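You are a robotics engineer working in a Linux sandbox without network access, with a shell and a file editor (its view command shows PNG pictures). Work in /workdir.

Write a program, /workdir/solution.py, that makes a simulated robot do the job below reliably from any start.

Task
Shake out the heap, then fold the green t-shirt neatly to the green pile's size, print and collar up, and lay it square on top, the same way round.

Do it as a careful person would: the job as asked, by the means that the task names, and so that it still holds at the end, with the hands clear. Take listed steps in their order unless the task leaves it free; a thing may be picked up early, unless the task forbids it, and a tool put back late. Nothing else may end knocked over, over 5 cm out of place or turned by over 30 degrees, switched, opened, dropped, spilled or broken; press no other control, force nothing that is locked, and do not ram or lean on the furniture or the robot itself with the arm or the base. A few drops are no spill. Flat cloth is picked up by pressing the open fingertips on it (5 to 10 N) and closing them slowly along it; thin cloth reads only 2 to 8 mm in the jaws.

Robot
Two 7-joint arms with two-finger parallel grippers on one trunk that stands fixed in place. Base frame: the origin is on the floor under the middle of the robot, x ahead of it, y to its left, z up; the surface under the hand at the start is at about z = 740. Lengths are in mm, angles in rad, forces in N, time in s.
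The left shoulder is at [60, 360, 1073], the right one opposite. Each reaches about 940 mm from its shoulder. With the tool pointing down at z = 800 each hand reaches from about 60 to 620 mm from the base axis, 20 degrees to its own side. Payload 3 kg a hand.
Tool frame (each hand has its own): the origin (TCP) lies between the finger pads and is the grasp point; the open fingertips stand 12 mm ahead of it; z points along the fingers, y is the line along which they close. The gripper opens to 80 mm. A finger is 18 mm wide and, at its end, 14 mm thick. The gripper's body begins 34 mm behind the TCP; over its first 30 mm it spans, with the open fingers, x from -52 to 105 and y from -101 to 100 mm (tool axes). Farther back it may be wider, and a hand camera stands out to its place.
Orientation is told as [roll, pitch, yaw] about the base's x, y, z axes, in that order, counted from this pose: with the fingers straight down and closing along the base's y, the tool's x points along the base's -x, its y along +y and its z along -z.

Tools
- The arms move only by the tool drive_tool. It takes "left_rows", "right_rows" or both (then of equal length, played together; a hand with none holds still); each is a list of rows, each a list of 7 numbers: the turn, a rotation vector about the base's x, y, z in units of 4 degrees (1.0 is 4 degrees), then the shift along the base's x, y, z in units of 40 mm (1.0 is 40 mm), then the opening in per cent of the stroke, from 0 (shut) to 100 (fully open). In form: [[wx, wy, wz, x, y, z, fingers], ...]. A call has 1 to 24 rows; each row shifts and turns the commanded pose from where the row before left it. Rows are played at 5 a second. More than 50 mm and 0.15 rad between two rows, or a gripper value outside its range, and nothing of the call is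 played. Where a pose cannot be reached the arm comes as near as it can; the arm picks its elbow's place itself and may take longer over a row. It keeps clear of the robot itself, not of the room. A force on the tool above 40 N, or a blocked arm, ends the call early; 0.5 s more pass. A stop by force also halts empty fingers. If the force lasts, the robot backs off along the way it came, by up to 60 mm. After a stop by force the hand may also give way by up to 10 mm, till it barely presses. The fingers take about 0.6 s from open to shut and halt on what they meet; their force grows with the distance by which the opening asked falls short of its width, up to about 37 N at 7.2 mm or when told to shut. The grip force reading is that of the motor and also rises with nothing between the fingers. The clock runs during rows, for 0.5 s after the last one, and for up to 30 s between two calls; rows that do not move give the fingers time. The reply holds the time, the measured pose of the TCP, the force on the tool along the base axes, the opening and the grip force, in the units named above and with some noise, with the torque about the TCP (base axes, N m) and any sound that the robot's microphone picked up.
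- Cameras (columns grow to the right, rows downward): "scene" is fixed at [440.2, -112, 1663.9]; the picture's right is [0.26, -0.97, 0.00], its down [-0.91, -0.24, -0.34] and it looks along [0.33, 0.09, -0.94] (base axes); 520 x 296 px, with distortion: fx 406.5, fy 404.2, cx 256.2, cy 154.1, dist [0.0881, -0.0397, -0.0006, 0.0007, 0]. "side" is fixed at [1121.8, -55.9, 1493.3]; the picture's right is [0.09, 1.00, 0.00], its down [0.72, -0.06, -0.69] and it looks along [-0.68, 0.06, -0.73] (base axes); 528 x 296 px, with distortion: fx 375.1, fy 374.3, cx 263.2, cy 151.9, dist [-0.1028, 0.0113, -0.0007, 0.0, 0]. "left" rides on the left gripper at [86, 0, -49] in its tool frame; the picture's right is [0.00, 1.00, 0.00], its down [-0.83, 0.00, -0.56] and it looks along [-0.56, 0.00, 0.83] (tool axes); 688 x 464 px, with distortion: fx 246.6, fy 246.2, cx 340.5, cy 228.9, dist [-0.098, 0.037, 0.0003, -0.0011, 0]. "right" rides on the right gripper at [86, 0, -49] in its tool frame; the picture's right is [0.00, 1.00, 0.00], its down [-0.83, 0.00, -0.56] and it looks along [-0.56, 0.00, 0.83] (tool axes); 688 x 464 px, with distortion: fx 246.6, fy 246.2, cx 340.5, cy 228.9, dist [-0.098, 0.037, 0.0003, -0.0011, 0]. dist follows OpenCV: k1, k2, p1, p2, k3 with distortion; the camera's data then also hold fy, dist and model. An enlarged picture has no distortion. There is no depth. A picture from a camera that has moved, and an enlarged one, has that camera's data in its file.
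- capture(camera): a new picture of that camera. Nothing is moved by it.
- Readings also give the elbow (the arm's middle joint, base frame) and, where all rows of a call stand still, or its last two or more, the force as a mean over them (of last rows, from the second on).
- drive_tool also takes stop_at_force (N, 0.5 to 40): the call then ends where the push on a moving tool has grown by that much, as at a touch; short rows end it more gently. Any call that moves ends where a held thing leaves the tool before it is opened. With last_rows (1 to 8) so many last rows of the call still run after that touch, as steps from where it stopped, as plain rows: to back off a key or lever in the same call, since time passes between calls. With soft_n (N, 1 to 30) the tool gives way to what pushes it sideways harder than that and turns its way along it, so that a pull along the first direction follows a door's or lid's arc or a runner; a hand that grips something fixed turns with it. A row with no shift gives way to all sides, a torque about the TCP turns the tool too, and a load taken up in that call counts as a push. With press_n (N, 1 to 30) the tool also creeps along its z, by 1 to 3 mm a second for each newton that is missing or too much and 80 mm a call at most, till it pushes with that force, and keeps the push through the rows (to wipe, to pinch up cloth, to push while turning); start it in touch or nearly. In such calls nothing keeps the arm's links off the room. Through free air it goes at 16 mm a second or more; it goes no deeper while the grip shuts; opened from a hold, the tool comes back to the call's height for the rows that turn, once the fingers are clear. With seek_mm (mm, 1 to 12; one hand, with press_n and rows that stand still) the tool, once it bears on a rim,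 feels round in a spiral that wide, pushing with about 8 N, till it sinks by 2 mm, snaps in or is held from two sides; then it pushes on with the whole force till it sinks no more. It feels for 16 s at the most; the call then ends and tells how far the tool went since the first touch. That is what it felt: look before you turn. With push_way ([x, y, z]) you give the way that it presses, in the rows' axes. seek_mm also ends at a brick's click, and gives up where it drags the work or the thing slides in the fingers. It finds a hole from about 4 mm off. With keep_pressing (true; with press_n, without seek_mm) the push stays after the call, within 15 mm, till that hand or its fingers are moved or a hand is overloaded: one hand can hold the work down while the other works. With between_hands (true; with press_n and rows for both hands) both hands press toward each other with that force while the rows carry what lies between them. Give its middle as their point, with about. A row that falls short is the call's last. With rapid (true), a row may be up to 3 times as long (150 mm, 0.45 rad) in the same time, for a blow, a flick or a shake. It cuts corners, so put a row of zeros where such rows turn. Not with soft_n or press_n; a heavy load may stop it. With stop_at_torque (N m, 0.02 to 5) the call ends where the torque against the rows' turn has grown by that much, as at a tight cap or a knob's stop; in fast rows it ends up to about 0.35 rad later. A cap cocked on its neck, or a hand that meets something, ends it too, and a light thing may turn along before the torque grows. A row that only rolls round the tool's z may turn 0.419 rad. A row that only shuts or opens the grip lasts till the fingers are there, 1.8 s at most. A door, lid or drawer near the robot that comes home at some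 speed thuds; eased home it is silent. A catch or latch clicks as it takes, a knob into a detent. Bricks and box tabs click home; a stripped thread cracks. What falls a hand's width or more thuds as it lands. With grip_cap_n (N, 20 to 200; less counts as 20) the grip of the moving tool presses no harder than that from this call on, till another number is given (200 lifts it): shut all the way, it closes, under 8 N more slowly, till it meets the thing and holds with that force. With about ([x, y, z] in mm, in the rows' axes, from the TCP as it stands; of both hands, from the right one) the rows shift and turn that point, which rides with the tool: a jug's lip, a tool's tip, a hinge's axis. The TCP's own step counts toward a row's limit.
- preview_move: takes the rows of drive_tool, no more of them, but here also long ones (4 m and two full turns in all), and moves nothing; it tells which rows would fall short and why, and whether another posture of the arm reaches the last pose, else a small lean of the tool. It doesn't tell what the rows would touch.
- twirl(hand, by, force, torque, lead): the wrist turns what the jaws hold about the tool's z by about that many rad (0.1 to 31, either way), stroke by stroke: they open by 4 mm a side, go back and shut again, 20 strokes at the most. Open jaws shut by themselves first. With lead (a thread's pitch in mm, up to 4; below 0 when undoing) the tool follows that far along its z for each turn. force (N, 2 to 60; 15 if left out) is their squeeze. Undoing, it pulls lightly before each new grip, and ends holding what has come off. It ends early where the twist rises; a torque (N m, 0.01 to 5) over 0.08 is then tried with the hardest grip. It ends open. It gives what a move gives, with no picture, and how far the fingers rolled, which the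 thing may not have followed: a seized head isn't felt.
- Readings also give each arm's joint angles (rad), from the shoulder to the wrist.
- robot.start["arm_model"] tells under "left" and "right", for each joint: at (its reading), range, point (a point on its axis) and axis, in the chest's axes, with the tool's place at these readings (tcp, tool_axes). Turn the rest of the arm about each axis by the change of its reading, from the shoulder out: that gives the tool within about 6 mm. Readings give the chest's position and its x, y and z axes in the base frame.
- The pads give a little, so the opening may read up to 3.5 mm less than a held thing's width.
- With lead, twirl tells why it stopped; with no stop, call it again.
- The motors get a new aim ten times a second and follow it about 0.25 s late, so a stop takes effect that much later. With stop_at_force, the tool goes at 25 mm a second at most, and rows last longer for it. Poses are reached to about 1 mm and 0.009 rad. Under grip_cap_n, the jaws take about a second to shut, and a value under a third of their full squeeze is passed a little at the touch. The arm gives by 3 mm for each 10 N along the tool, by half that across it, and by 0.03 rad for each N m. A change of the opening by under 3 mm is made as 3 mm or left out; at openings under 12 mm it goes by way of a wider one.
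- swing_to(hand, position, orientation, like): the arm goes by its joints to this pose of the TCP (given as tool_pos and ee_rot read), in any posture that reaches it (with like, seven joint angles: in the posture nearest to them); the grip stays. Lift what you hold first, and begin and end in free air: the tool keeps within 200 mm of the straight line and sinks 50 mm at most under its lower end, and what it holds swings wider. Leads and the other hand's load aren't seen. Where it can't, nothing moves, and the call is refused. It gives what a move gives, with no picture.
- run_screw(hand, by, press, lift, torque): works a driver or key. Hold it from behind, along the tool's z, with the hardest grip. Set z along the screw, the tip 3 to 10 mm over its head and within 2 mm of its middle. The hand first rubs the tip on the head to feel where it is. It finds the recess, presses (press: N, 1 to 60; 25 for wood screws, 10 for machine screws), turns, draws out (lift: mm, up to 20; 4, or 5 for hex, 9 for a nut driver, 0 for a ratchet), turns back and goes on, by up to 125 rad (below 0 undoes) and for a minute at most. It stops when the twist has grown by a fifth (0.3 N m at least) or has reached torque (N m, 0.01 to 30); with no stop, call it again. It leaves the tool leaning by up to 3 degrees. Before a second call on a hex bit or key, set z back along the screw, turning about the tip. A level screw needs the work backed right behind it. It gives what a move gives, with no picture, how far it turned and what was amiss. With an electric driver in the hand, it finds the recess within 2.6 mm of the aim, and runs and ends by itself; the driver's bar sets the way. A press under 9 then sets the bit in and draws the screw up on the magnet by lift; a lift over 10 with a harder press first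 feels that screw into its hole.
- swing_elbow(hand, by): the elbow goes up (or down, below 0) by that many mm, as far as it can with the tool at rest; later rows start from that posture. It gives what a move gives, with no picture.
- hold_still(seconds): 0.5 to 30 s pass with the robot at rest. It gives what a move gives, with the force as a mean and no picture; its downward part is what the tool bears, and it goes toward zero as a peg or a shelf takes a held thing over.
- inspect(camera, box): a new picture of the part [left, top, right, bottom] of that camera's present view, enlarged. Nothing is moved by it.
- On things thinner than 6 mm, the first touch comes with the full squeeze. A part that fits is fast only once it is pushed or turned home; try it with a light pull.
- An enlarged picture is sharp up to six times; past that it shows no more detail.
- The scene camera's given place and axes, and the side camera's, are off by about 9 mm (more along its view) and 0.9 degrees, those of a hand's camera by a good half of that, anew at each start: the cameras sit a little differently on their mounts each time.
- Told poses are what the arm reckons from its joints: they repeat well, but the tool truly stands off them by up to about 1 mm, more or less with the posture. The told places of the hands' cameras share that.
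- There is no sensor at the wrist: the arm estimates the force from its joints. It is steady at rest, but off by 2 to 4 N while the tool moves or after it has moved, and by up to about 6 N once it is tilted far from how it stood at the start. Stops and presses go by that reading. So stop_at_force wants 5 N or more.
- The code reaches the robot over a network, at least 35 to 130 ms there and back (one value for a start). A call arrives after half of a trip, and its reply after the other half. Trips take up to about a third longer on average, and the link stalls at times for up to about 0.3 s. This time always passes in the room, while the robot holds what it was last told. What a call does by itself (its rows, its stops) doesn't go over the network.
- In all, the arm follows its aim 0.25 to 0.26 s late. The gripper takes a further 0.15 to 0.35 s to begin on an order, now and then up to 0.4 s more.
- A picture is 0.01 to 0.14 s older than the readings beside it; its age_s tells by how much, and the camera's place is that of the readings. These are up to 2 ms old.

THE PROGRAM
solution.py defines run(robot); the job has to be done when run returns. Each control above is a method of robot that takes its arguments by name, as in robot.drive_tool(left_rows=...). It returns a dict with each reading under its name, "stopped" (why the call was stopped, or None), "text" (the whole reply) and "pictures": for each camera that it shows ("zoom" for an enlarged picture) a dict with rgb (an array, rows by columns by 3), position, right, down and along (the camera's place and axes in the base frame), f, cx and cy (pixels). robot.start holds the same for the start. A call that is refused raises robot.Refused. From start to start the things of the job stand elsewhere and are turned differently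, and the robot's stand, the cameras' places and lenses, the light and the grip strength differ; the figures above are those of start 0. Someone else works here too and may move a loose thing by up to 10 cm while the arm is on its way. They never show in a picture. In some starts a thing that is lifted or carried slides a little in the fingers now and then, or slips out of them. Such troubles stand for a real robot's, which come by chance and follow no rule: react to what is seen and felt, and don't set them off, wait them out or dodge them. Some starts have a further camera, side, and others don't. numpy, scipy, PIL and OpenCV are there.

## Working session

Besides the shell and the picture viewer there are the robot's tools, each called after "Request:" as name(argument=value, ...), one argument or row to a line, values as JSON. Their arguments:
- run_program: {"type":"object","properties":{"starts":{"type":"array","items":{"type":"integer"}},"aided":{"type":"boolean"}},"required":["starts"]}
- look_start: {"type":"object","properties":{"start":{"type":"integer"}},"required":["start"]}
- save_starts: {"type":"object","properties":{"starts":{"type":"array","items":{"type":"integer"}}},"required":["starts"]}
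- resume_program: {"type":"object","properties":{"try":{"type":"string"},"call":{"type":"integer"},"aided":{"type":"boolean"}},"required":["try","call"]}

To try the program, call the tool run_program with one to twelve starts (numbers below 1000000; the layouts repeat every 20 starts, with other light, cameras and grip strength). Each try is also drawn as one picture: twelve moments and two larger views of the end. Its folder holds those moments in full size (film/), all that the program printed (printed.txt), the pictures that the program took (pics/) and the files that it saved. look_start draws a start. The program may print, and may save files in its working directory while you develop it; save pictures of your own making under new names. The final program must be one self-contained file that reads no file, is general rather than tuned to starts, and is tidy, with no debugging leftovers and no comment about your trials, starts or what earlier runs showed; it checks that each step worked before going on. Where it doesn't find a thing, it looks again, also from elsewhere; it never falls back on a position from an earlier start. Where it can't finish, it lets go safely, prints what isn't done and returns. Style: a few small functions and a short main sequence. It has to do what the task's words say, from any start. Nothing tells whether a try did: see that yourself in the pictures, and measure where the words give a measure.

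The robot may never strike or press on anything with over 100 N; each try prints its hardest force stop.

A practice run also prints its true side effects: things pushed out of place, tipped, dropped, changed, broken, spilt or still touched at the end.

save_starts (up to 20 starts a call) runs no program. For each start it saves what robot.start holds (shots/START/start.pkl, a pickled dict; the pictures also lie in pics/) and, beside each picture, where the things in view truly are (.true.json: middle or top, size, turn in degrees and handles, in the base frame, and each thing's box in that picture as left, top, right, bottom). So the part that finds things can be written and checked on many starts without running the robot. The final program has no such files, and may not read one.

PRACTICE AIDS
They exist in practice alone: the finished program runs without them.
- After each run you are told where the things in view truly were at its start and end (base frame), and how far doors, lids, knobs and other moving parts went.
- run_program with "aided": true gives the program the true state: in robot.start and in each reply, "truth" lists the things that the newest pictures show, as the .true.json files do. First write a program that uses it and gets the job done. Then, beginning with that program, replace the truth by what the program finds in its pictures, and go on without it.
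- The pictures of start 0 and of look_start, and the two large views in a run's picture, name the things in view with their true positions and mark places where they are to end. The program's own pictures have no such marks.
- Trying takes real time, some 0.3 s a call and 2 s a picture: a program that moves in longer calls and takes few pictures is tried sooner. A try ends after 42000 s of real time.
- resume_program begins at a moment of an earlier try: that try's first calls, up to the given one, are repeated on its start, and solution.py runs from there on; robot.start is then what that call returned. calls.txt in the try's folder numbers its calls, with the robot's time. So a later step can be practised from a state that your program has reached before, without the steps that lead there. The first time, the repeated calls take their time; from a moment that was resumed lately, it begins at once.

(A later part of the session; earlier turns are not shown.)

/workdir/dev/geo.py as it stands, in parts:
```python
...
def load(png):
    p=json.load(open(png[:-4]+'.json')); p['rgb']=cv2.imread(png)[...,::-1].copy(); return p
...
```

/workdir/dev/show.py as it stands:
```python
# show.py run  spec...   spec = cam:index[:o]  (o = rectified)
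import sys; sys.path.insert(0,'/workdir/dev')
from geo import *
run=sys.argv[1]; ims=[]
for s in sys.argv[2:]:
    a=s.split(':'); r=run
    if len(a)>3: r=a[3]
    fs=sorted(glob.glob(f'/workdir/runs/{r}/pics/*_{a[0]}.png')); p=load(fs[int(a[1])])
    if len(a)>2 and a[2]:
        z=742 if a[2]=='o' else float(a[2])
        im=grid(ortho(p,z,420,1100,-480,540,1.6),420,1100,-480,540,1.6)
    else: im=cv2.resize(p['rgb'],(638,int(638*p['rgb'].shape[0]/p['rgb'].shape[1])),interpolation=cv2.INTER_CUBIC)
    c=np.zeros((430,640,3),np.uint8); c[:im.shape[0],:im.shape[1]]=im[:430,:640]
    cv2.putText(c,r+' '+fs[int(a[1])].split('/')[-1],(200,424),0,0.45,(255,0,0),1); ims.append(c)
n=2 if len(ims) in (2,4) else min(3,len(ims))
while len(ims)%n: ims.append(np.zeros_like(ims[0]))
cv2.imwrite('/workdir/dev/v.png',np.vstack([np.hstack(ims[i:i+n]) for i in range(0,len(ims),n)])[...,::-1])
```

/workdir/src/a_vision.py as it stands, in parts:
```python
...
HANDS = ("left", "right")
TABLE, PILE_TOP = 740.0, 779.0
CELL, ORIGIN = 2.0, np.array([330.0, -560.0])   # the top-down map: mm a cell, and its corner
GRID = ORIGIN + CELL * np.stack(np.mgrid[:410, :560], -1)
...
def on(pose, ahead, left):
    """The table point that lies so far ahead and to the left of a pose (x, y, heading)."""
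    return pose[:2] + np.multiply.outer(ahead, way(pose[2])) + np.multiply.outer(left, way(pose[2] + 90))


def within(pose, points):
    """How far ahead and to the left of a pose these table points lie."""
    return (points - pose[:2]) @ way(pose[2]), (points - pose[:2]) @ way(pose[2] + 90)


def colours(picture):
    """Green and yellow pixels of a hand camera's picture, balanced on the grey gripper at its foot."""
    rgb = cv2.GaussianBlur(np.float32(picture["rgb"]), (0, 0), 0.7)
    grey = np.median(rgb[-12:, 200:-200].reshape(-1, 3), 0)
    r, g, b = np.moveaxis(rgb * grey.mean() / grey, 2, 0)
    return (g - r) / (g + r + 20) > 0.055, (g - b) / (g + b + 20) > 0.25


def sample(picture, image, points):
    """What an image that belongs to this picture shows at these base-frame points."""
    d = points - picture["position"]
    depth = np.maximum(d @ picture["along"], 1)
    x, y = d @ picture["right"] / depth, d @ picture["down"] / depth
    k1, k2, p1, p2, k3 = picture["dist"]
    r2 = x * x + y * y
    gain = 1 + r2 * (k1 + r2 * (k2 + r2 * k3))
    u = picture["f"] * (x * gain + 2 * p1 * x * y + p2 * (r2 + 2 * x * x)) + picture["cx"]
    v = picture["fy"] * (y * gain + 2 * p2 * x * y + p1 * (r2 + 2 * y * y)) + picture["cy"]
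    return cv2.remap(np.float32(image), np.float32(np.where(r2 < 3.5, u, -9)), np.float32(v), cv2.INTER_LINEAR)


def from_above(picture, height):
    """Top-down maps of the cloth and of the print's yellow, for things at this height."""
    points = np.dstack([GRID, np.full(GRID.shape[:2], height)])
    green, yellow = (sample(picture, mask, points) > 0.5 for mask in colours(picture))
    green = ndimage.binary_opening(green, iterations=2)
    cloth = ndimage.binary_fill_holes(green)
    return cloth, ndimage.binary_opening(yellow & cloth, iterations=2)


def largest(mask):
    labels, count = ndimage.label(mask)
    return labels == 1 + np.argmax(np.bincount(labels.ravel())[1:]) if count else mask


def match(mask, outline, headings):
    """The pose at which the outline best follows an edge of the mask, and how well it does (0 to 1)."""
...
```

```bash
cd /workdir; cat dev/t1.py; cat dev/geo.py; ls shots shots/0 shots/0/pics; python3 - <<'E'
import pickle,glob,json,numpy as np,cv2
ims=[]
for s in range(20):
    try: d=pickle.load(open(f'shots/{s}/start.pkl','rb'))
    except Exception as e: print(s,e); continue
    ims.append(cv2.resize(d['pictures']['left']['rgb'],(344,232)))
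    ps=None
    for f in glob.glob(f'shots/{s}/pics/*.true.json'):
        t=json.load(open(f)); t=t if isinstance(t,list) else t.get('things',t)
        p=[x for x in t if x['name'].startswith('folded')]
        if p: ps=max(p,key=lambda x:x['centre'][2])
    print(s, ps and (ps['centre'], ps['yaw']+90), list(d['pictures']))
cv2.imwrite('dev/v.png',np.vstack([np.hstack(ims[i:i+5]) for i in range(0,20,5)])[...,::-1])
E
```

```text
import sys,pickle,time,json,glob; sys.path[:0]=['/workdir/src','/workdir/dev']
from a_vision import *
from geo import load
def paint(p,z,polys,pts=()):
    rgb=np.uint8(sample(p,p['rgb'],np.dstack([GRID,np.full(GRID.shape[:2],z)]))).copy()
    c,y=from_above(p,z)
    rgb[c^ndimage.binary_erosion(c)]=(0,0,255); rgb[y^ndimage.binary_erosion(y)]=(255,0,255)
    for pose,o in polys:
        q=(on(pose,*np.array(o,float).T)-ORIGIN)/CELL
        cv2.polylines(rgb,[np.int32(np.rint(q[:,::-1]))],False,(255,0,0),1)
    for q in pts: cv2.circle(rgb,tuple(np.int32((np.array(q[:2])-ORIGIN)/CELL)[::-1].tolist()),3,(255,255,0),1)
    return rgb[::-1,::-1]
def sheet(ims,n=3):
    while len(ims)%n: ims.append(np.zeros_like(ims[0]))
    cv2.imwrite('/workdir/dev/v.png',np.vstack([np.hstack(ims[i:i+n]) for i in range(0,len(ims),n)])[...,::-1])
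def last(run,cam,k=-1): 
    p=load(sorted(glob.glob(f'/workdir/runs/{run}/pics/*_{cam}.png'))[k]); return p
if __name__=='__main__':
    ims=[]
    for i in (3,9):
        s=pickle.load(open(f'shots/{i}/start.pkl','rb')); p=s['pictures']['left']
        t=[x for x in json.load(open(f'shots/{i}/pics/000_left.true.json'))['things'] if 'folded' in x['name']]; t.sort(key=lambda x:-x['centre'][2])
        t0=time.time(); c,y=from_above(p,PILE_TOP); pose,q=match(c,FOLDED,range(-60,61,4))
        print(i,np.round(pose-[*t[0]['centre'][:2],t[0]['yaw']+90]),round(q,2),y.sum()*4,round(time.time()-t0,2))
        if i in(3,9): ims.append(paint(p,PILE_TOP,[(pose,FOLDED)]))
    for r in ('018_start2','018_start11'):
        p=last(r,'right'); c,y=from_above(p,TABLE+3); pose,q=match(c,SHOULDERS,range(0,360,4)); print(r,np.round(pose),q); ims.append(paint(p,TABLE+3,[(pose,SHOULDERS)]))
        p=last(r,'left'); c,y=from_above(p,PILE_TOP); pose,q=match(c,FOLDED,range(-60,61,4)); print(r,np.round(pose),q); ims.append(paint(p,PILE_TOP,[(pose,FOLDED)]))
    sheet(ims)
import pickle, numpy as np, cv2, json, glob
def project(p, P):
    P=np.asarray(P,float)
    d=P-np.asarray(p['position'])
    x=d@np.asarray(p['right']); y=d@np.asarray(p['down']); z=d@np.asarray(p['along'])
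    ok=z>1
    z=np.where(ok,z,1)
    x=x/z;y=y/z
    k1,k2,p1,p2,k3=p.get('dist',[0]*5)
    r2=x*x+y*y
    g=1+k1*r2+k2*r2**2+k3*r2**3
    u=p['f']*(x*g+2*p1*x*y+p2*(r2+2*x*x))+p['cx']
    v=p.get('fy',p['f'])*(y*g+p1*(r2+2*y*y)+2*p2*x*y)+p['cy']
    ok&=r2<(3.5 if p['f']<330 else 1.0)
    return np.where(ok,u,-1),np.where(ok,v,-1)
def ortho(p,z=740,x0=300,x1=1700,y0=-600,y1=800,s=2.):
    X,Y=np.meshgrid(np.arange(x1,x0,-s),np.arange(y1,y0,-s),indexing='ij')
    u,v=project(p,np.stack([X,Y,np.full_like(X,z)],-1))
    return cv2.remap(np.ascontiguousarray(p['rgb']),u.astype('f4'),v.astype('f4'),cv2.INTER_LINEAR)
def grid(im,x0=300,x1=1700,y0=-600,y1=800,s=2.):
    im=im.copy()
    for x in range(int(np.ceil(x0/100))*100,x1,100):
        r=min(int((x1-x)/s),im.shape[0]-1); im[r,::4]=(255,0,0); cv2.putText(im,str(x),(0,r),0,0.35,(255,255,0),1)
    for y in range(int(np.ceil(y0/100))*100,y1,100):
        c=min(int((y1-y)/s),im.shape[1]-1); im[::4,c]=(255,0,0); cv2.putText(im,str(y),(c,10),0,0.35,(255,255,0),1)
    return im
def load(png):
    p=json.load(open(png[:-4]+'.json')); p['rgb']=cv2.imread(png)[...,::-1].copy(); return p
if __name__=='__main__':
    ims=[]
    for i,c in [(0,'left'),(0,'right'),(0,'scene'),(9,'side')]:
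        s=pickle.load(open(f'shots/{i}/start.pkl','rb'))
        ims.append(grid(ortho(s['pictures'][c])))
    cv2.imwrite('dev/o.png',np.vstack([np.hstack(ims[:2]),np.hstack(ims[2:])])[...,::-1])
    for i in range(20):
        s=pickle.load(open(f'shots/{i}/start.pkl','rb'))
        print(i,[(c,p['rgb'].shape[:2],p['f']) for c,p in s['pictures'].items()], s['pictures']['left']['position']-np.array(s['left_tool_pos']), s['pictures']['left']['along'])
shots:
0
1
10
11
12
13
14
15
16
17
18
19
2
3
4
5
6
7
8
9

shots/0:
pics
start.pkl

shots/0/pics:
000_left.json
000_left.png
000_left.true.json
000_right.json
000_right.png
000_right.true.json
000_scene.json
000_scene.png
000_scene.true.json
000_side.json
000_side.png
000_side.true.json
0 ([836.0, 265.0, 769.0], 7.0) ['scene', 'right', 'left', 'side']
1 ([781.0, 319.0, 769.0], -6.0) ['scene', 'right', 'left', 'side']
2 ([768.0, 250.0, 769.0], 18.0) ['scene', 'right', 'left', 'side']
3 ([804.0, 323.0, 769.0], -6.0) ['scene', 'right', 'left', 'side']
4 ([788.0, 292.0, 769.0], -13.0) ['scene', 'right', 'left', 'side']
5 ([841.0, 276.0, 769.0], -17.0) ['scene', 'right', 'left', 'side']
6 ([787.0, 329.0, 769.0], -3.0) ['scene', 'right', 'left', 'side']
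7 ([809.0, 295.0, 769.0], -3.0) ['scene', 'right', 'left', 'side']
8 ([740.0, 298.0, 769.0], -1.0) ['scene', 'right', 'left', 'side']
9 ([735.0, 323.0, 769.0], -7.0) ['scene', 'right', 'left', 'side']
10 ([742.0, 262.0, 769.0], 10.0) ['scene', 'right', 'left', 'side']
11 ([781.0, 270.0, 769.0], -19.0) ['scene', 'right', 'left', 'side']
12 ([738.0, 303.0, 769.0], 17.0) ['scene', 'right', 'left', 'side']
13 ([820.0, 330.0, 769.0], 11.0) ['scene', 'right', 'left', 'side']
14 ([723.0, 273.0, 769.0], 8.0) ['scene', 'right', 'left', 'side']
15 ([765.0, 330.0, 769.0], 15.0) ['scene', 'right', 'left', 'side']
16 None ['scene', 'right', 'left', 'side']
17 ([782.0, 291.0, 769.0], -2.0) ['scene', 'right', 'left', 'side']
18 ([784.0, 341.0, 769.0], -7.0) ['scene', 'right', 'left', 'side']
19 ([710.0, 288.0, 769.0], 1.0) ['scene', 'right', 'left', 'side']
```

View /workdir/dev/v.png

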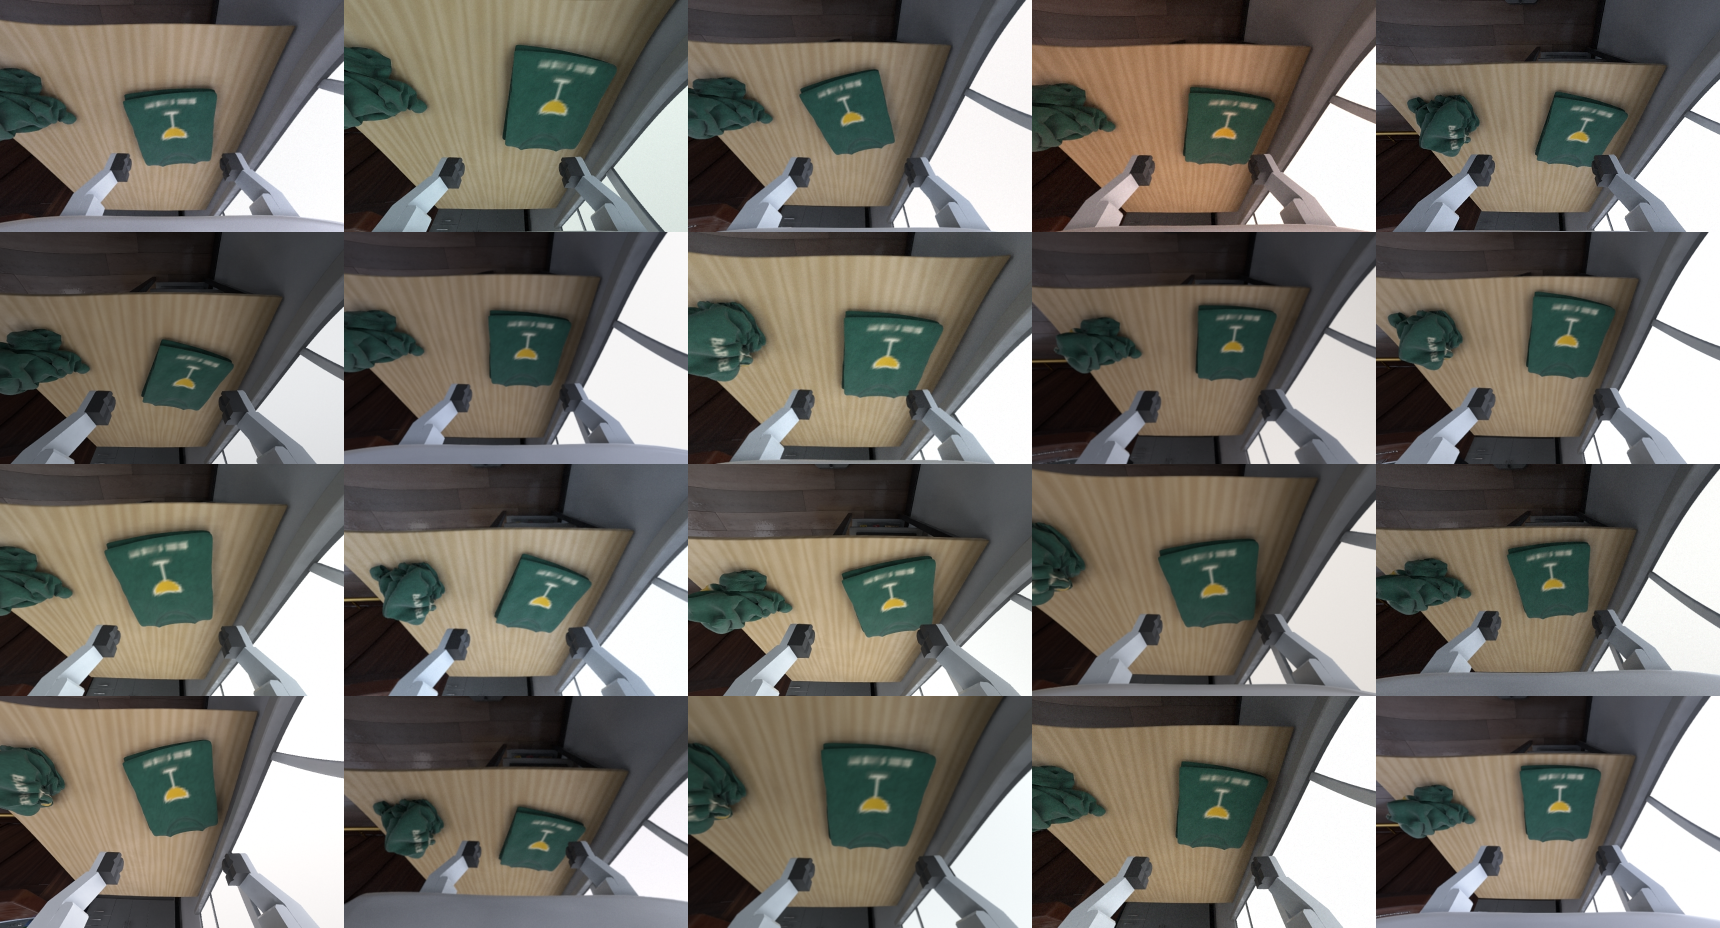

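```bash
cd /workdir; python3 - <<'E'
import sys; sys.path[:0]=['/workdir/src','/workdir/dev']
from a_vision import *
import pickle
for s in range(20):
    d=pickle.load(open(f'shots/{s}/start.pkl','rb')); out=[]
    for c in HANDS:
        p=d['pictures'][c]
        rgb=cv2.GaussianBlur(np.float32(p['rgb']),(0,0),0.7)+8
        I=np.log(rgb[...,1]/rgb[...,0]); Y=np.log(rgb[...,1]/rgb[...,2])
        P=np.dstack([GRID,np.full(GRID.shape[:2],740.)])
        m=(GRID[...,0]>510)&(GRID[...,1]>-390)&(GRID[...,1]<500)&(sample(p,np.ones_like(I),P)>0.99)
        i=sample(p,I,P)[m]; y=sample(p,Y,P)[m]
        t=np.percentile(i,25); g=i[i>t+0.35]-t
        ty=np.median(y[abs(i-t)<0.05])
        out.append(f"t={t:.2f} ty={ty:.2f} g={np.round(np.percentile(g,[5,50,95]),2)} ymax={np.percentile(y,99.8)-ty:.2f} gy={np.median(y[i>t+.35])-ty:.2f}")
    print(s,*out)
E
```

```text
0 t=-0.12 ty=0.15 g=[0.39 0.54 0.64] ymax=0.76 gy=-0.10 t=-0.08 ty=0.12 g=[0.37 0.45 0.56] ymax=0.47 gy=-0.11
1 t=-0.06 ty=0.20 g=[0.42 0.58 0.67] ymax=0.81 gy=-0.10 t=-0.08 ty=0.17 g=[0.38 0.48 0.59] ymax=0.60 gy=-0.10
2 t=-0.11 ty=0.17 g=[0.41 0.57 0.67] ymax=0.78 gy=-0.11 t=-0.04 ty=0.13 g=[0.37 0.46 0.54] ymax=0.51 gy=-0.09
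3 t=-0.27 ty=0.28 g=[0.4  0.55 0.65] ymax=0.74 gy=-0.12 t=-0.13 ty=0.18 g=[0.37 0.48 0.61] ymax=0.09 gy=-0.11
4 t=-0.10 ty=0.16 g=[0.39 0.54 0.63] ymax=0.72 gy=-0.11 t=-0.04 ty=0.12 g=[0.39 0.49 0.62] ymax=0.55 gy=-0.10
5 t=-0.12 ty=0.20 g=[0.39 0.53 0.62] ymax=0.68 gy=-0.12 t=-0.12 ty=0.19 g=[0.38 0.48 0.59] ymax=0.62 gy=-0.11
6 t=-0.12 ty=0.16 g=[0.42 0.58 0.67] ymax=0.74 gy=-0.11 t=-0.12 ty=0.14 g=[0.38 0.49 0.59] ymax=0.59 gy=-0.11
7 t=-0.10 ty=0.21 g=[0.39 0.55 0.65] ymax=0.77 gy=-0.11 t=-0.05 ty=0.20 g=[0.35 0.41 0.47] ymax=0.41 gy=-0.08
8 t=-0.15 ty=0.19 g=[0.41 0.59 0.68] ymax=0.74 gy=-0.11 t=-0.14 ty=0.19 g=[0.38 0.48 0.59] ymax=0.60 gy=-0.11
9 t=-0.13 ty=0.19 g=[0.41 0.59 0.67] ymax=0.79 gy=-0.11 t=-0.08 ty=0.15 g=[0.38 0.49 0.59] ymax=0.06 gy=-0.10
10 t=-0.11 ty=0.22 g=[0.4  0.56 0.66] ymax=0.82 gy=-0.10 t=-0.12 ty=0.19 g=[0.38 0.48 0.59] ymax=0.64 gy=-0.10
11 t=-0.08 ty=0.16 g=[0.39 0.54 0.63] ymax=0.68 gy=-0.10 t=-0.01 ty=0.11 g=[0.38 0.49 0.59] ymax=0.44 gy=-0.11
12 t=-0.11 ty=0.21 g=[0.38 0.52 0.62] ymax=0.75 gy=-0.10 t=-0.15 ty=0.20 g=[0.38 0.47 0.57] ymax=0.59 gy=-0.10
13 t=-0.14 ty=0.22 g=[0.4  0.57 0.67] ymax=0.80 gy=-0.11 t=-0.09 ty=0.16 g=[0.37 0.47 0.58] ymax=0.56 gy=-0.10
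14 t=-0.12 ty=0.20 g=[0.4  0.57 0.68] ymax=0.77 gy=-0.11 t=-0.09 ty=0.14 g=[0.39 0.51 0.6 ] ymax=0.63 gy=-0.10
15 t=-0.14 ty=0.19 g=[0.41 0.59 0.66] ymax=0.85 gy=-0.09 t=-0.09 ty=0.14 g=[0.36 0.44 0.54] ymax=0.38 gy=-0.09
16 t=-0.13 ty=0.19 g=[0.38 0.52 0.61] ymax=0.57 gy=-0.12 t=-0.10 ty=0.18 g=[0.38 0.48 0.6 ] ymax=0.54 gy=-0.11
17 t=-0.11 ty=0.21 g=[0.41 0.59 0.68] ymax=0.87 gy=-0.10 t=-0.11 ty=0.19 g=[0.37 0.47 0.58] ymax=0.06 gy=-0.10
18 t=-0.14 ty=0.24 g=[0.42 0.58 0.68] ymax=0.81 gy=-0.11 t=-0.13 ty=0.20 g=[0.37 0.47 0.59] ymax=0.60 gy=-0.10
19 t=-0.12 ty=0.15 g=[0.4  0.57 0.66] ymax=0.76 gy=-0.10 t=-0.13 ty=0.16 g=[0.38 0.49 0.58] ymax=0.60 gy=-0.10
```

```bash
cd /workdir; python3 - <<'E'
import sys; sys.path[:0]=['/workdir/src','/workdir/dev']
from a_vision import *
import pickle,json,glob
E,N=np.mgrid[240:-240:-1.,200:-200:-1.]
ims=[];acc=0;n=0
for s in range(20):
    if s==16: continue
    d=pickle.load(open(f'shots/{s}/start.pkl','rb'))
    t=[x for x in json.load(open(f'shots/{s}/pics/000_left.true.json'))['things'] if 'folded' in x['name']]; t.sort(key=lambda x:-x['centre'][2])
    pose=np.array([*t[0]['centre'][:2],t[0]['yaw']+90])
    if s<3: print(t)
    print(s,np.round(within(pose,np.array(t[1]['centre'][:2]))),t[1]['yaw']-t[0]['yaw'],end='; ')
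    P=np.dstack([on(pose,E,N),np.full(E.shape,779.)])
    im=sample(d['pictures']['left'],d['pictures']['left']['rgb'],P); acc=acc+im;n+=1
    if len(ims)<7: ims.append(np.uint8(im))
ims.append(np.uint8(acc/n))
for im in ims:
    cv2.rectangle(im,(200-143,240-186),(200+143,240+186),(255,0,0),1); cv2.line(im,(200,0),(200,480),(255,0,0),1); cv2.line(im,(0,240),(400,240),(255,0,0),1)
cv2.imwrite('dev/v.png',np.vstack([np.hstack(ims[:4]),np.hstack(ims[4:])])[...,::-1])
E
```

```text
[{'name': 'folded green t-shirt', 'centre': [836.0, 265.0, 769.0], 'size': [286.0, 372.0, 20.0], 'yaw': -83.0, 'tilt': 0, 'foot_top_z': [760.0, 779.0], 'box': [246, 183, 434, 332]}, {'name': 'folded green t-shirt', 'centre': [841.0, 264.0, 749.0], 'size': [286.0, 372.0, 20.0], 'yaw': -86.0, 'tilt': 0, 'foot_top_z': [736.0, 762.0], 'box': [249, 177, 430, 317]}]
0 [ 5. -2.] -3.0; [{'name': 'folded green t-shirt', 'centre': [781.0, 319.0, 769.0], 'size': [286.0, 372.0, 20.0], 'yaw': -96.0, 'tilt': 0, 'foot_top_z': [760.0, 779.0], 'box': [322, 101, 547, 304]}, {'name': 'folded green t-shirt', 'centre': [785.0, 306.0, 749.0], 'size': [286.0, 372.0, 20.0], 'yaw': -98.0, 'tilt': 0, 'foot_top_z': [736.0, 762.0], 'box': [317, 90, 531, 281]}]
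1 [  5. -13.] -2.0; [{'name': 'folded green t-shirt', 'centre': [768.0, 250.0, 769.0], 'size': [286.0, 372.0, 20.0], 'yaw': -72.0, 'tilt': 0, 'foot_top_z': [760.0, 779.0], 'box': [223, 142, 413, 309]}, {'name': 'folded green t-shirt', 'centre': [772.0, 243.0, 749.0], 'size': [286.0, 372.0, 20.0], 'yaw': -75.0, 'tilt': 0, 'foot_top_z': [736.0, 762.0], 'box': [224, 138, 383, 187]}]
2 [ 2. -8.] -3.0; 3 [  5. -13.] -3.0; 4 [ 2. -6.] -2.0; 5 [0. 0.] -2.0; 6 [  6. -13.] -3.0; 7 [  6. -12.] -3.0; 8 [ 6. -9.] -2.0; 9 [  4. -11.] -3.0; 10 [5. 1.] -3.0; 11 [-1.  1.] -3.0; 12 [ 2. -7.] -3.0; 13 [ 5. -1.] -3.0; 14 [4. 0.] -2.0; 15 [ 4. -5.] -3.0; 17 [  5. -11.] -3.0; 18 [  4. -12.] -3.0; 19 [ 6. -7.] -3.0; 
```

View /workdir/dev/v.png

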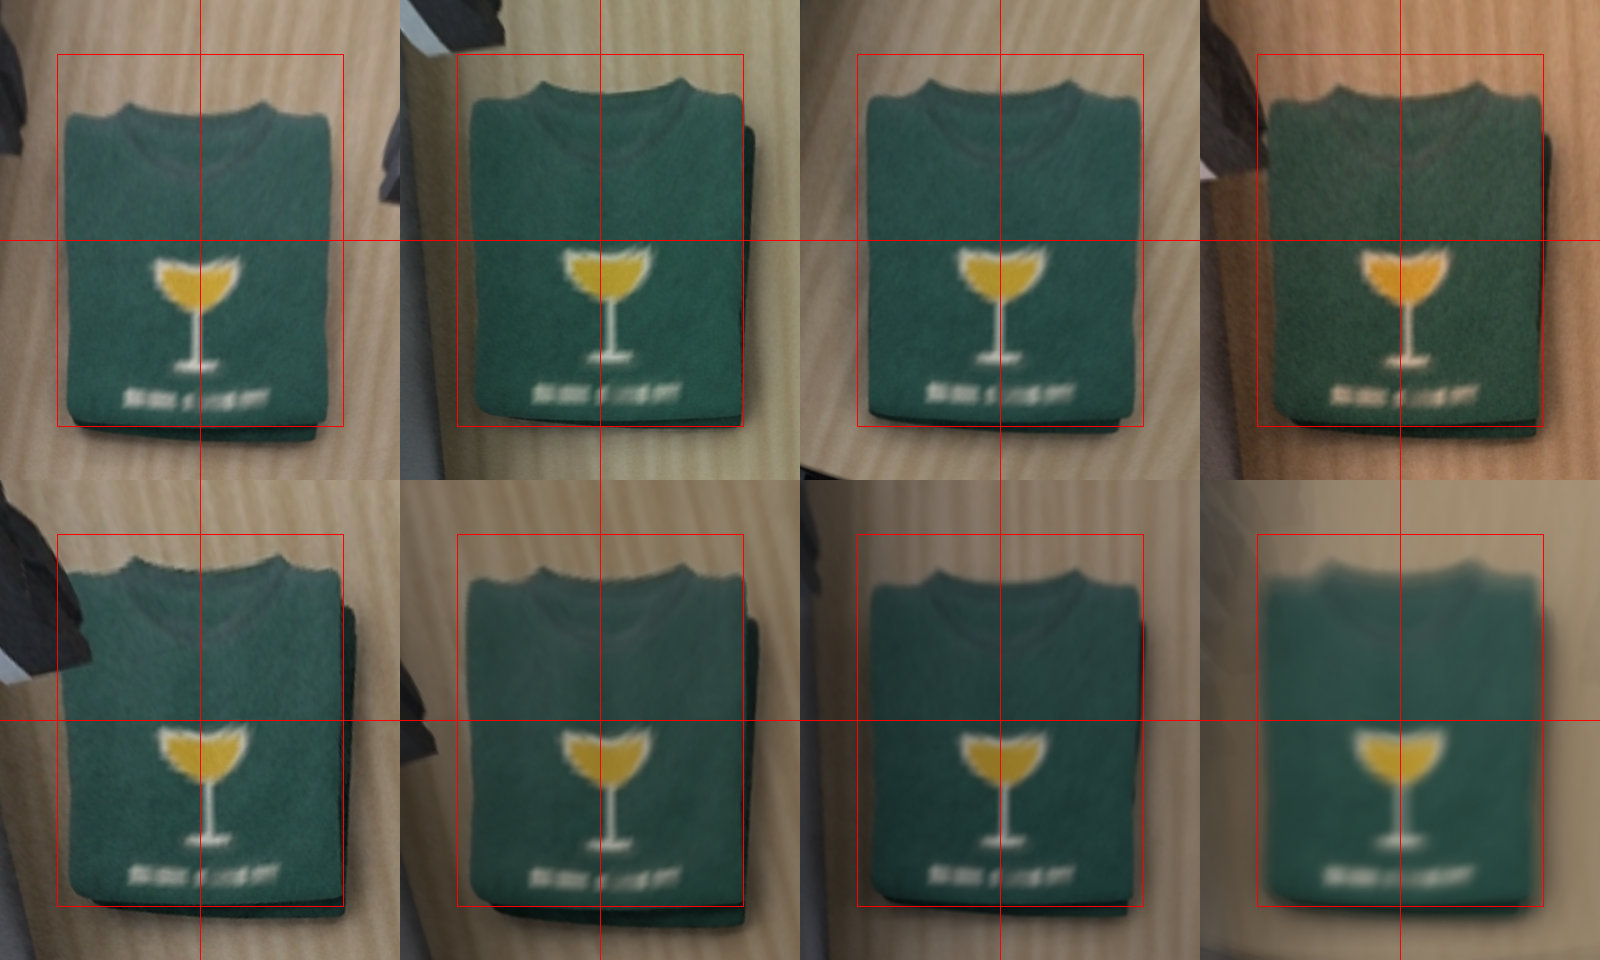

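```bash
cd /workdir; cat > dev/t2.py <<'E'
import sys; sys.path[:0]=['/workdir/src','/workdir/dev']
from a_vision import *
import pickle,json,glob
E,N=np.mgrid[240:-240:-1.,200:-200:-1.]
D=[]
for s in range(20):
    if s==16: continue
    d=pickle.load(open(f'shots/{s}/start.pkl','rb'))
    t=[x for x in json.load(open(f'shots/{s}/pics/000_left.true.json'))['things'] if 'folded' in x['name']]; t.sort(key=lambda x:-x['centre'][2])
    D.append((d,np.array([*t[0]['centre'][:2],t[0]['yaw']+90])))
ims=[]
for z in (779,769):
  for c in ('left','scene','side'):
    acc=0;b=[]
    for d,pose in D:
        P=np.dstack([on(pose,E,N),np.full(E.shape,z)])
        im=sample(d['pictures'][c],d['pictures'][c]['rgb'],P); acc=acc+im
        y=(np.log((im[...,1]+8)/(im[...,2]+8))>0.55)&(abs(E)<90)&(abs(N)<90)
        if y.sum()>500: b.append((E[y].mean(),N[y].mean()))
    print(z,c,len(b),np.round(np.mean(b,0),1),np.round(np.std(b,0),1))
    im=np.uint8(acc/len(D)); ims.append(im)
for im in ims:
    cv2.rectangle(im,(200-143,240-186),(200+143,240+186),(255,0,0),1); cv2.line(im,(200,0),(200,480),(255,0,0),1); cv2.line(im,(0,240),(400,240),(255,0,0),1)
cv2.imwrite('dev/v.png',np.vstack([np.hstack(ims[:3]),np.hstack(ims[3:])])[...,::-1])
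E
python3 dev/t2.py
```

```text
779 left 19 [-39.9   0.9] [4.2 4.3]
779 scene 18 [-37.3  -0.9] [10.8 10.4]
779 side 17 [-35.7  -0.2] [7.6 7.6]
769 left 19 [-32.2   2.8] [4.5 3.8]
769 scene 18 [-36.7   2.8] [11.  11.2]
769 side 17 [-41.1   8.2] [7.6 8.7]
```

```bash
cd /workdir; python3 - <<'E'
import re
s=open('src/a_vision.py').read()
a=s.index('def colours'); b=s.index('def sample')
s=s[:a]+s[b:]
a=s.index('def from_above'); b=s.index('def largest')
s=s[:a]+'''def tints(picture):
    """How much greener and how much yellower than the table each pixel is."""
    red, green, blue = np.moveaxis(np.log(cv2.GaussianBlur(np.float32(picture["rgb"]), (0, 0), 0.7) + 8), 2, 0)
    table = np.dstack([GRID, np.full(GRID.shape[:2], TABLE)])[80:, 90:520:]
    seen = sample(picture, np.ones_like(red), table) > 0.99
    return [tint - np.percentile(sample(picture, tint, table)[seen], share)
            for tint, share in ((green - red, 15), (green - blue, 85))]


def from_above(picture, height):
    """Top-down maps of the cloth, of the print on it and of the print's yellow, for things at this height."""
    points = np.dstack([GRID, np.full(GRID.shape[:2], height)])
    greener, yellower = (sample(picture, tint, points) for tint in tints(picture))
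    cloth = ndimage.binary_fill_holes(ndimage.binary_opening(greener > 0.27, iterations=2))
    return cloth, cloth & (greener < 0.27), ndimage.binary_opening(cloth & (yellower > 0.25), iterations=2)


def print_pose(picture, height, near):
    """The middle of the printed glass's yellow bowl and the way to the collar, or None where none shows."""
    _, ink, yellow = from_above(picture, height)
    bowl = largest(yellow & (np.linalg.norm(GRID - near, axis=2) < 220))
    if bowl.sum() * CELL ** 2 < 1200:
        return None
    middle = GRID[bowl].mean(0)
    offsets = middle - GRID[ink]
    words = offsets[abs(np.linalg.norm(offsets, axis=1) - 128) < 22]
    if len(words) * CELL ** 2 < 500:
        return None
    ahead = words.mean(0)
    return np.array([*middle, np.degrees(np.arctan2(ahead[1], ahead[0]))])


'''+s[b:]
open('src/a_vision.py','w').write(s)
E
cat > dev/t3.py <<'E'
import sys; sys.path[:0]=['/workdir/src','/workdir/dev']
from a_vision import *
import pickle,json,glob
ims=[];R=[]
FOLDED = [(-183, 0), (-183, -139), (158, -139), (162,-95),(180, -72), (165, -40), (163, 0),
          (165, 40), (180, 72), (162,95),(158, 139), (-183, 139), (-183, 0)]
for s in range(20):
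    if s==16: continue
    d=pickle.load(open(f'shots/{s}/start.pkl','rb'))
    t=[x for x in json.load(open(f'shots/{s}/pics/000_left.true.json'))['things'] if 'folded' in x['name']]; t.sort(key=lambda x:-x['centre'][2])
    pose=np.array([*t[0]['centre'][:2],t[0]['yaw']+90]); p=d['pictures']['left']
    q=print_pose(p,777,pose[:2]); c,ink,y=from_above(p,777)
    m,sc=match(from_above(p,768)[0],FOLDED,range(-40,41,4))
    if q is None: print(s,None,y.sum()*4,ink.sum()*4)
    else: R.append([*within(pose,q[:2]),q[2]-pose[2],*within(pose,m[:2]),m[2]-pose[2],sc,y.sum()*4,ink.sum()*4])
    if s<6:
        im=np.uint8(np.dstack([c*100,ink*255,y*255])); ims.append(im[::-1,::-1])
print(np.round(np.mean(R,0),1),np.round(np.std(R,0),1),sep='\n')
cv2.imwrite('dev/v.png',np.vstack([np.hstack(ims[:3]),np.hstack(ims[3:])])[...,::-1])
E
python3 dev/t3.py
```

```text
[-3.8400e+01  1.3000e+00 -2.5000e+00 -9.7000e+00  2.0000e-01 -4.0000e-01
  7.0000e-01  2.0491e+03  7.0667e+03]
[4.2000e+00 4.1000e+00 6.0000e-01 6.1000e+00 4.6000e+00 9.0000e-01
 1.0000e-01 6.1900e+01 1.3426e+03]
```

```bash
cd /workdir; cat runs/018_start11/printed.txt | cut -c1-200; ls runs/018_start11/pics | tr '\n' ' '; python3 dev/show.py 018_start11 left:-3 left:-2 left:-4 left:-3::018_start2 left:-4::018_start2 right:-1:o
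```

```text
   T [ 588 -195  743] [ 692 -169  742] [ 601 -313  752] [ 613 -128  741] neck [ 791 -219  744] open 0.12 top 884.0
start [([781.0, 270.0], -19.0), ([780.0, 271.0], -22.0)]
pressed t=5.3 wall=6 l:[792 330 792] w=30.2 F=[-3.1, 0.2, 11.5] r:[614 218 789] w=30.2 F=[-4.1, -2.8, 11.7] el 359
dragged t=8.7 wall=13 l:[566 275 792] w=28.8 F=[7.8, 5.4, 15.2] r:[528  69 790] w=30.0 F=[4.2, 4.6, 13.1] el 283
  MISS left 8 [566. 275. 872.]
  MISS right 9 [528.  69. 870.]
work [([601.0, 227.0], 28.0), ([607.0, 215.0], 24.0)]
pressed t=17.1 wall=64 l:[ 620  250 1000] w=30.4 F=[-1.5, -1.1, 1.1] r:[ 606 -306  754] w=60.0 F=[-0.6, -0.8, 6.1] el 343
shut t=19.2 wall=107 l:[ 620  250 1000] w=30.4 F=[-1.5, -0.5, 0.6] r:[ 607 -305  754] w=3.2 F=[-0.4, 0.9, 8.0] el 343
hang t=23.0 wall=175 l:[ 620  250 1000] w=30.4 F=[-2.4, -1.4, 0.2] r:[ 618  -62 1617] w=3.2 F=[2.2, -1.2, -1.8] el 343
   T [646  13 866] [ 665 -129 1094] [ 610  -67 1622] [ 690 -152  964] neck [ 569  -57 1292] open 0.07 top 1638.0
laid t=26.8 wall=227 l:[ 560  130 1050] w=30.4 F=[-2.3, -0.7, 0.8] r:[ 623 -355 1260] w=3.2 F=[0.0, 0.0, -1.7] el 322
   T [607 -15 748] [ 678 -297  745] [ 615 -357 1269] [ 721 -167  741] neck [ 584 -366  924] open 0.16 top 1282.0
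pressed t=31.1 wall=270 l:[608 -33 756] w=60.0 F=[-4.1, -0.9, 6.9] r:[ 623 -355 1260] w=3.2 F=[1.8, -0.7, 0.1] el 214
shut t=36.7 wall=338 l:[609 -33 756] w=6.0 F=[-2.3, 1.0, 7.0] r:[ 623 -355 1260] w=3.2 F=[1.7, -0.8, -0.6] el 214
diag t=39.9 wall=380 l:[ 619  311 1317] w=4.8 F=[-1.3, 0.5, 0.5] r:[ 620 -409 1320] w=3.2 F=[1.1, 0.6, -0.9] el 362
   T [ 620  332 1307] [ 615   40 1000] [ 614 -410 1330] [636  66 845] neck [ 628 -269 1003] open 0.11 top 1342.0
down t=44.5 wall=453 l:[925 310 799] w=4.8 F=[-1.2, -1.0, 0.4] r:[ 924 -409  800] w=3.2 F=[-0.2, -1.1, 0.6] el 348
   T [928 331 788] [644  29 757] [ 918 -410  810] [547  50 783] neck [ 646 -272  742] open 0.61 top 823.0
look t=50.4 wall=491 l:[ 540  200 1230] w=79.8 F=[-1.6, -0.5, 0.5] r:[ 540 -200 1229] w=80.0 F=[0.7, -1.0, -0.2] el 335
   T [915 337 758] [644  29 757] [ 962 -432  757] [547  50 783] neck [ 646 -271  742] open 0.64 top 800.0
000_left.json 000_left.png 000_right.json 000_right.png 000_scene.json 000_scene.png 000_side.json 000_side.png 001_side.json 001_side.png 009_side.json 009_side.png 018_left.json 018_left.png 019_right.json 019_right.png 020_side.json 020_side.png 022_left.json 022_left.png 023_right.json 023_right.png 024_side.json 024_side.png 032_left.json 032_left.png 033_right.json 033_right.png 034_side.json 034_side.png 037_side.json 037_side.png 042_left.json 042_left.png 043_right.json 043_right.png 044_side.json 044_side.png 045_scene.json 045_scene.png 
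```

View /workdir/dev/v.png

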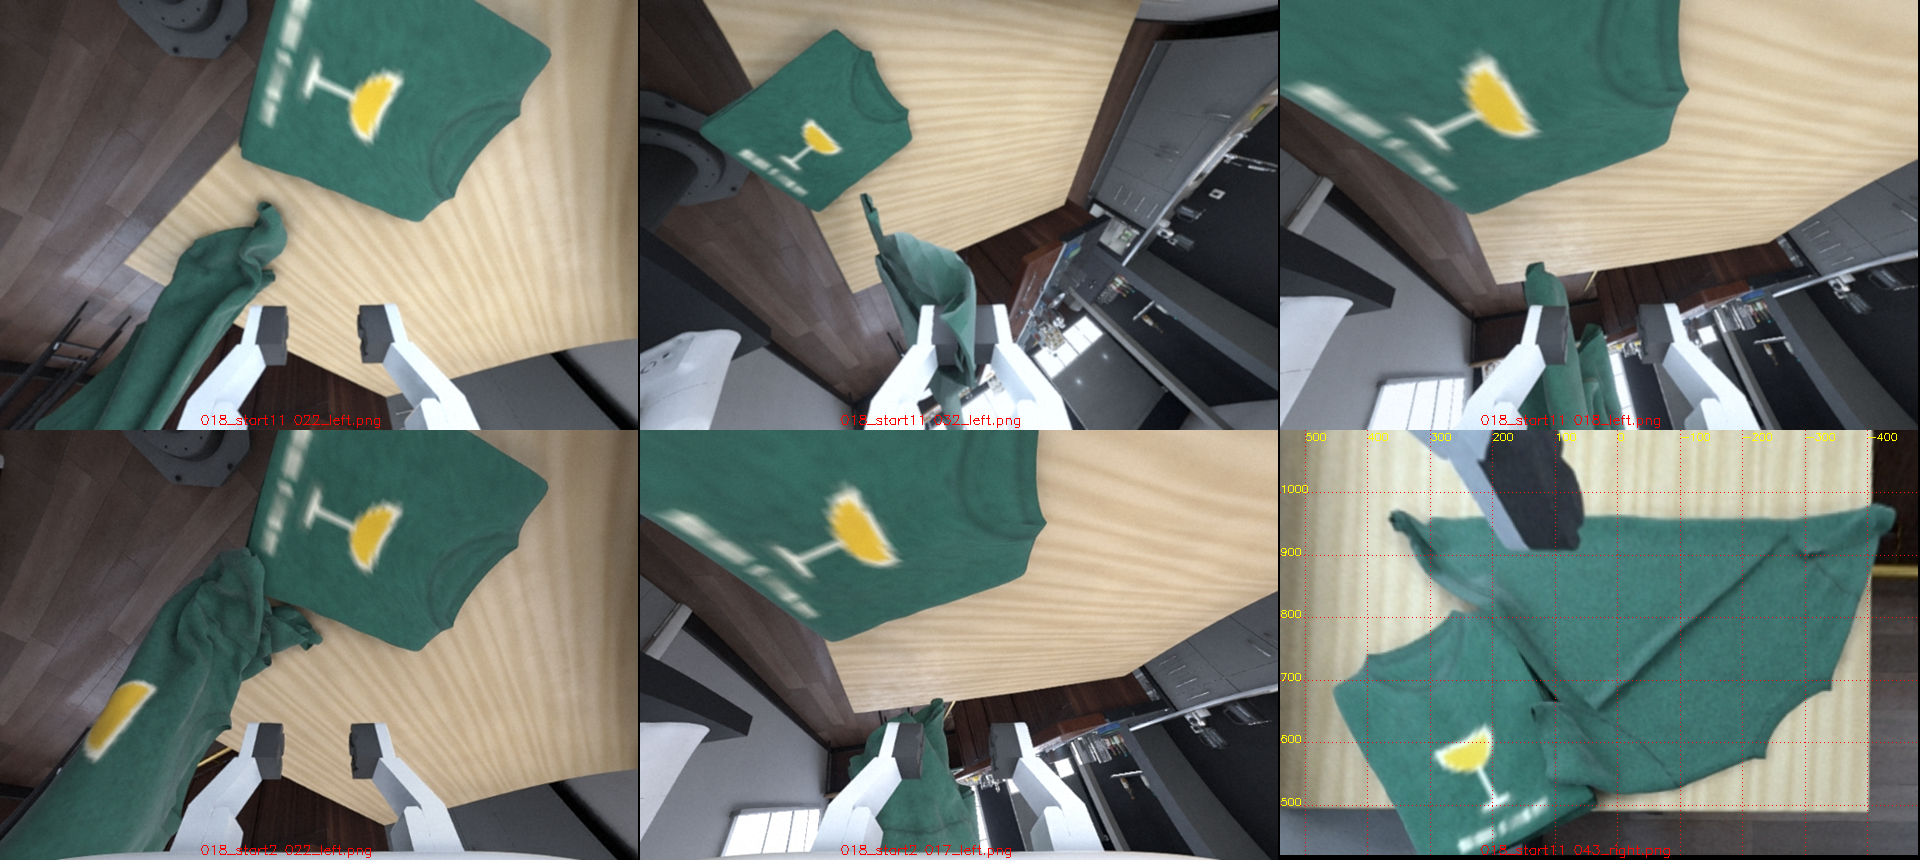

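```bash
cd /workdir; for r in 018_start2 017_start11 017_start14 017_start18 017_start5; do echo $r; grep -A1 -E "^(hang|laid)" runs/$r/printed.txt | grep T; ls runs/$r/pics/*_side.png | xargs -n1 basename | tr '\n' ' '; done; python3 dev/show.py 018_start2 side:3 side:4 side:5 side:3::017_start14 side:4::017_start14 side:5::017_start14 side:3::018_start11 side:4::018_start11 side:5::018_start11
```

```text
018_start2
   T [ 687 -149  828] [ 602  -43 1041] [ 615  -60 1617] [622 -36 905] neck [ 730  -64 1251] open 0.07 top 1625.0
   T [675  34 742] [517 -59 769] [ 579 -191 1300] [514  77 793] neck [ 658 -173  924] open 0.15 top 1307.0
000_side.png 001_side.png 008_side.png 019_side.png 024_side.png 033_side.png 036_side.png 043_side.png 017_start11
000_side.png 001_side.png 008_side.png 014_side.png 017_start14
000_side.png 001_side.png 008_side.png 014_side.png 017_start18
000_side.png 001_side.png 008_side.png 015_side.png 017_start5
000_side.png 001_side.png 008_side.png 014_side.png Traceback (most recent call last):
  File "/workdir/dev/show.py", line 8, in <module>
    fs=sorted(glob.glob(f'/workdir/runs/{r}/pics/*_{a[0]}.png')); p=load(fs[int(a[1])])
                                                                         ~~^^^^^^^^^^^
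IndexError: list index out of range
```

```bash
cd /workdir; for r in runs/00[4-9]* runs/01[0-4]*; do grep -A1 -E "^(hang)" $r/printed.txt | grep " T " | sed "s|^|$r|"; done | cut -c1-150; python3 dev/show.py 018_start2 side:3 side:4 side:5 side:3::018_start11 side:4::018_start11 side:5::018_start11
```

```text
runs/005_start0   T [ 702 -145  829] [ 576  -70 1044] [ 617  -61 1615] [602 -37 907] neck [ 720  -36 1249] open 0.08 top 1625.0
runs/005_start1   T [ 630  -55 1608] [ 570    3 1168] [ 566 -106  833] [ 632   15 1065] neck [ 662 -129  926] open 0.08 top 1620.0
runs/005_start10   T [ 657 -113  821] [ 598  -37 1041] [ 616  -61 1617] [602 -33 906] neck [ 715  -67 1248] open 0.06 top 1625.0
runs/005_start11   T [ 635  -55 1612] [ 575  -74 1198] [731 -31 862] [ 574  -31 1082] neck [ 587 -125  926] open 0.08 top 1630.0
runs/005_start14   T [644 -33 816] [ 559  -45 1042] [ 615  -62 1617] [541 -15 908] neck [ 687    0 1245] open 0.07 top 1625.0
runs/005_start16   T [637   8 868] [ 661 -123 1092] [ 611  -65 1621] [ 678 -162  961] neck [ 565  -46 1287] open 0.07 top 1640.0
runs/005_start2   T [ 688 -153  825] [ 584  -55 1041] [ 615  -60 1618] [609 -34 905] neck [ 724  -71 1250] open 0.07 top 1626.0
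runs/005_start3   T [ 633  -54 1610] [ 680   36 1175] [566 -49 831] [ 685 -101 1060] neck [642 -94 900] open 0.09 top 1617.0
runs/005_start4   T [661  14 866] [ 669 -122 1091] [ 611  -66 1622] [ 701 -144  959] neck [ 567  -70 1288] open 0.06 top 1639.0
runs/005_start5   T [ 631  -56 1611] [ 570   25 1174] [580 -83 825] [ 633   12 1054] neck [ 632 -149  918] open 0.07 top 1613.0
runs/005_start7   T [ 631  -57 1604] [ 584  -80 1227] [722 -88 890] [ 539  -55 1100] neck [611 -53 962] open 0.07 top 1639.0
runs/005_start9   T [ 633  -54 1609] [ 609 -122 1209] [747 -64 869] [ 579  -31 1081] neck [ 610 -147  927] open 0.07 top 1637.0
runs/012_start2   T [689 254 781] [655 249 783] [ 611 -289  748] [ 698 -181  741] neck [ 659 -361  742] open 0.49 top 801.0
runs/013_start2   T [500  19 753] [674  47 742] [777 -30 741] [563 -42 840] neck [ 634 -130  753] open 0.22 top 1073.0
```

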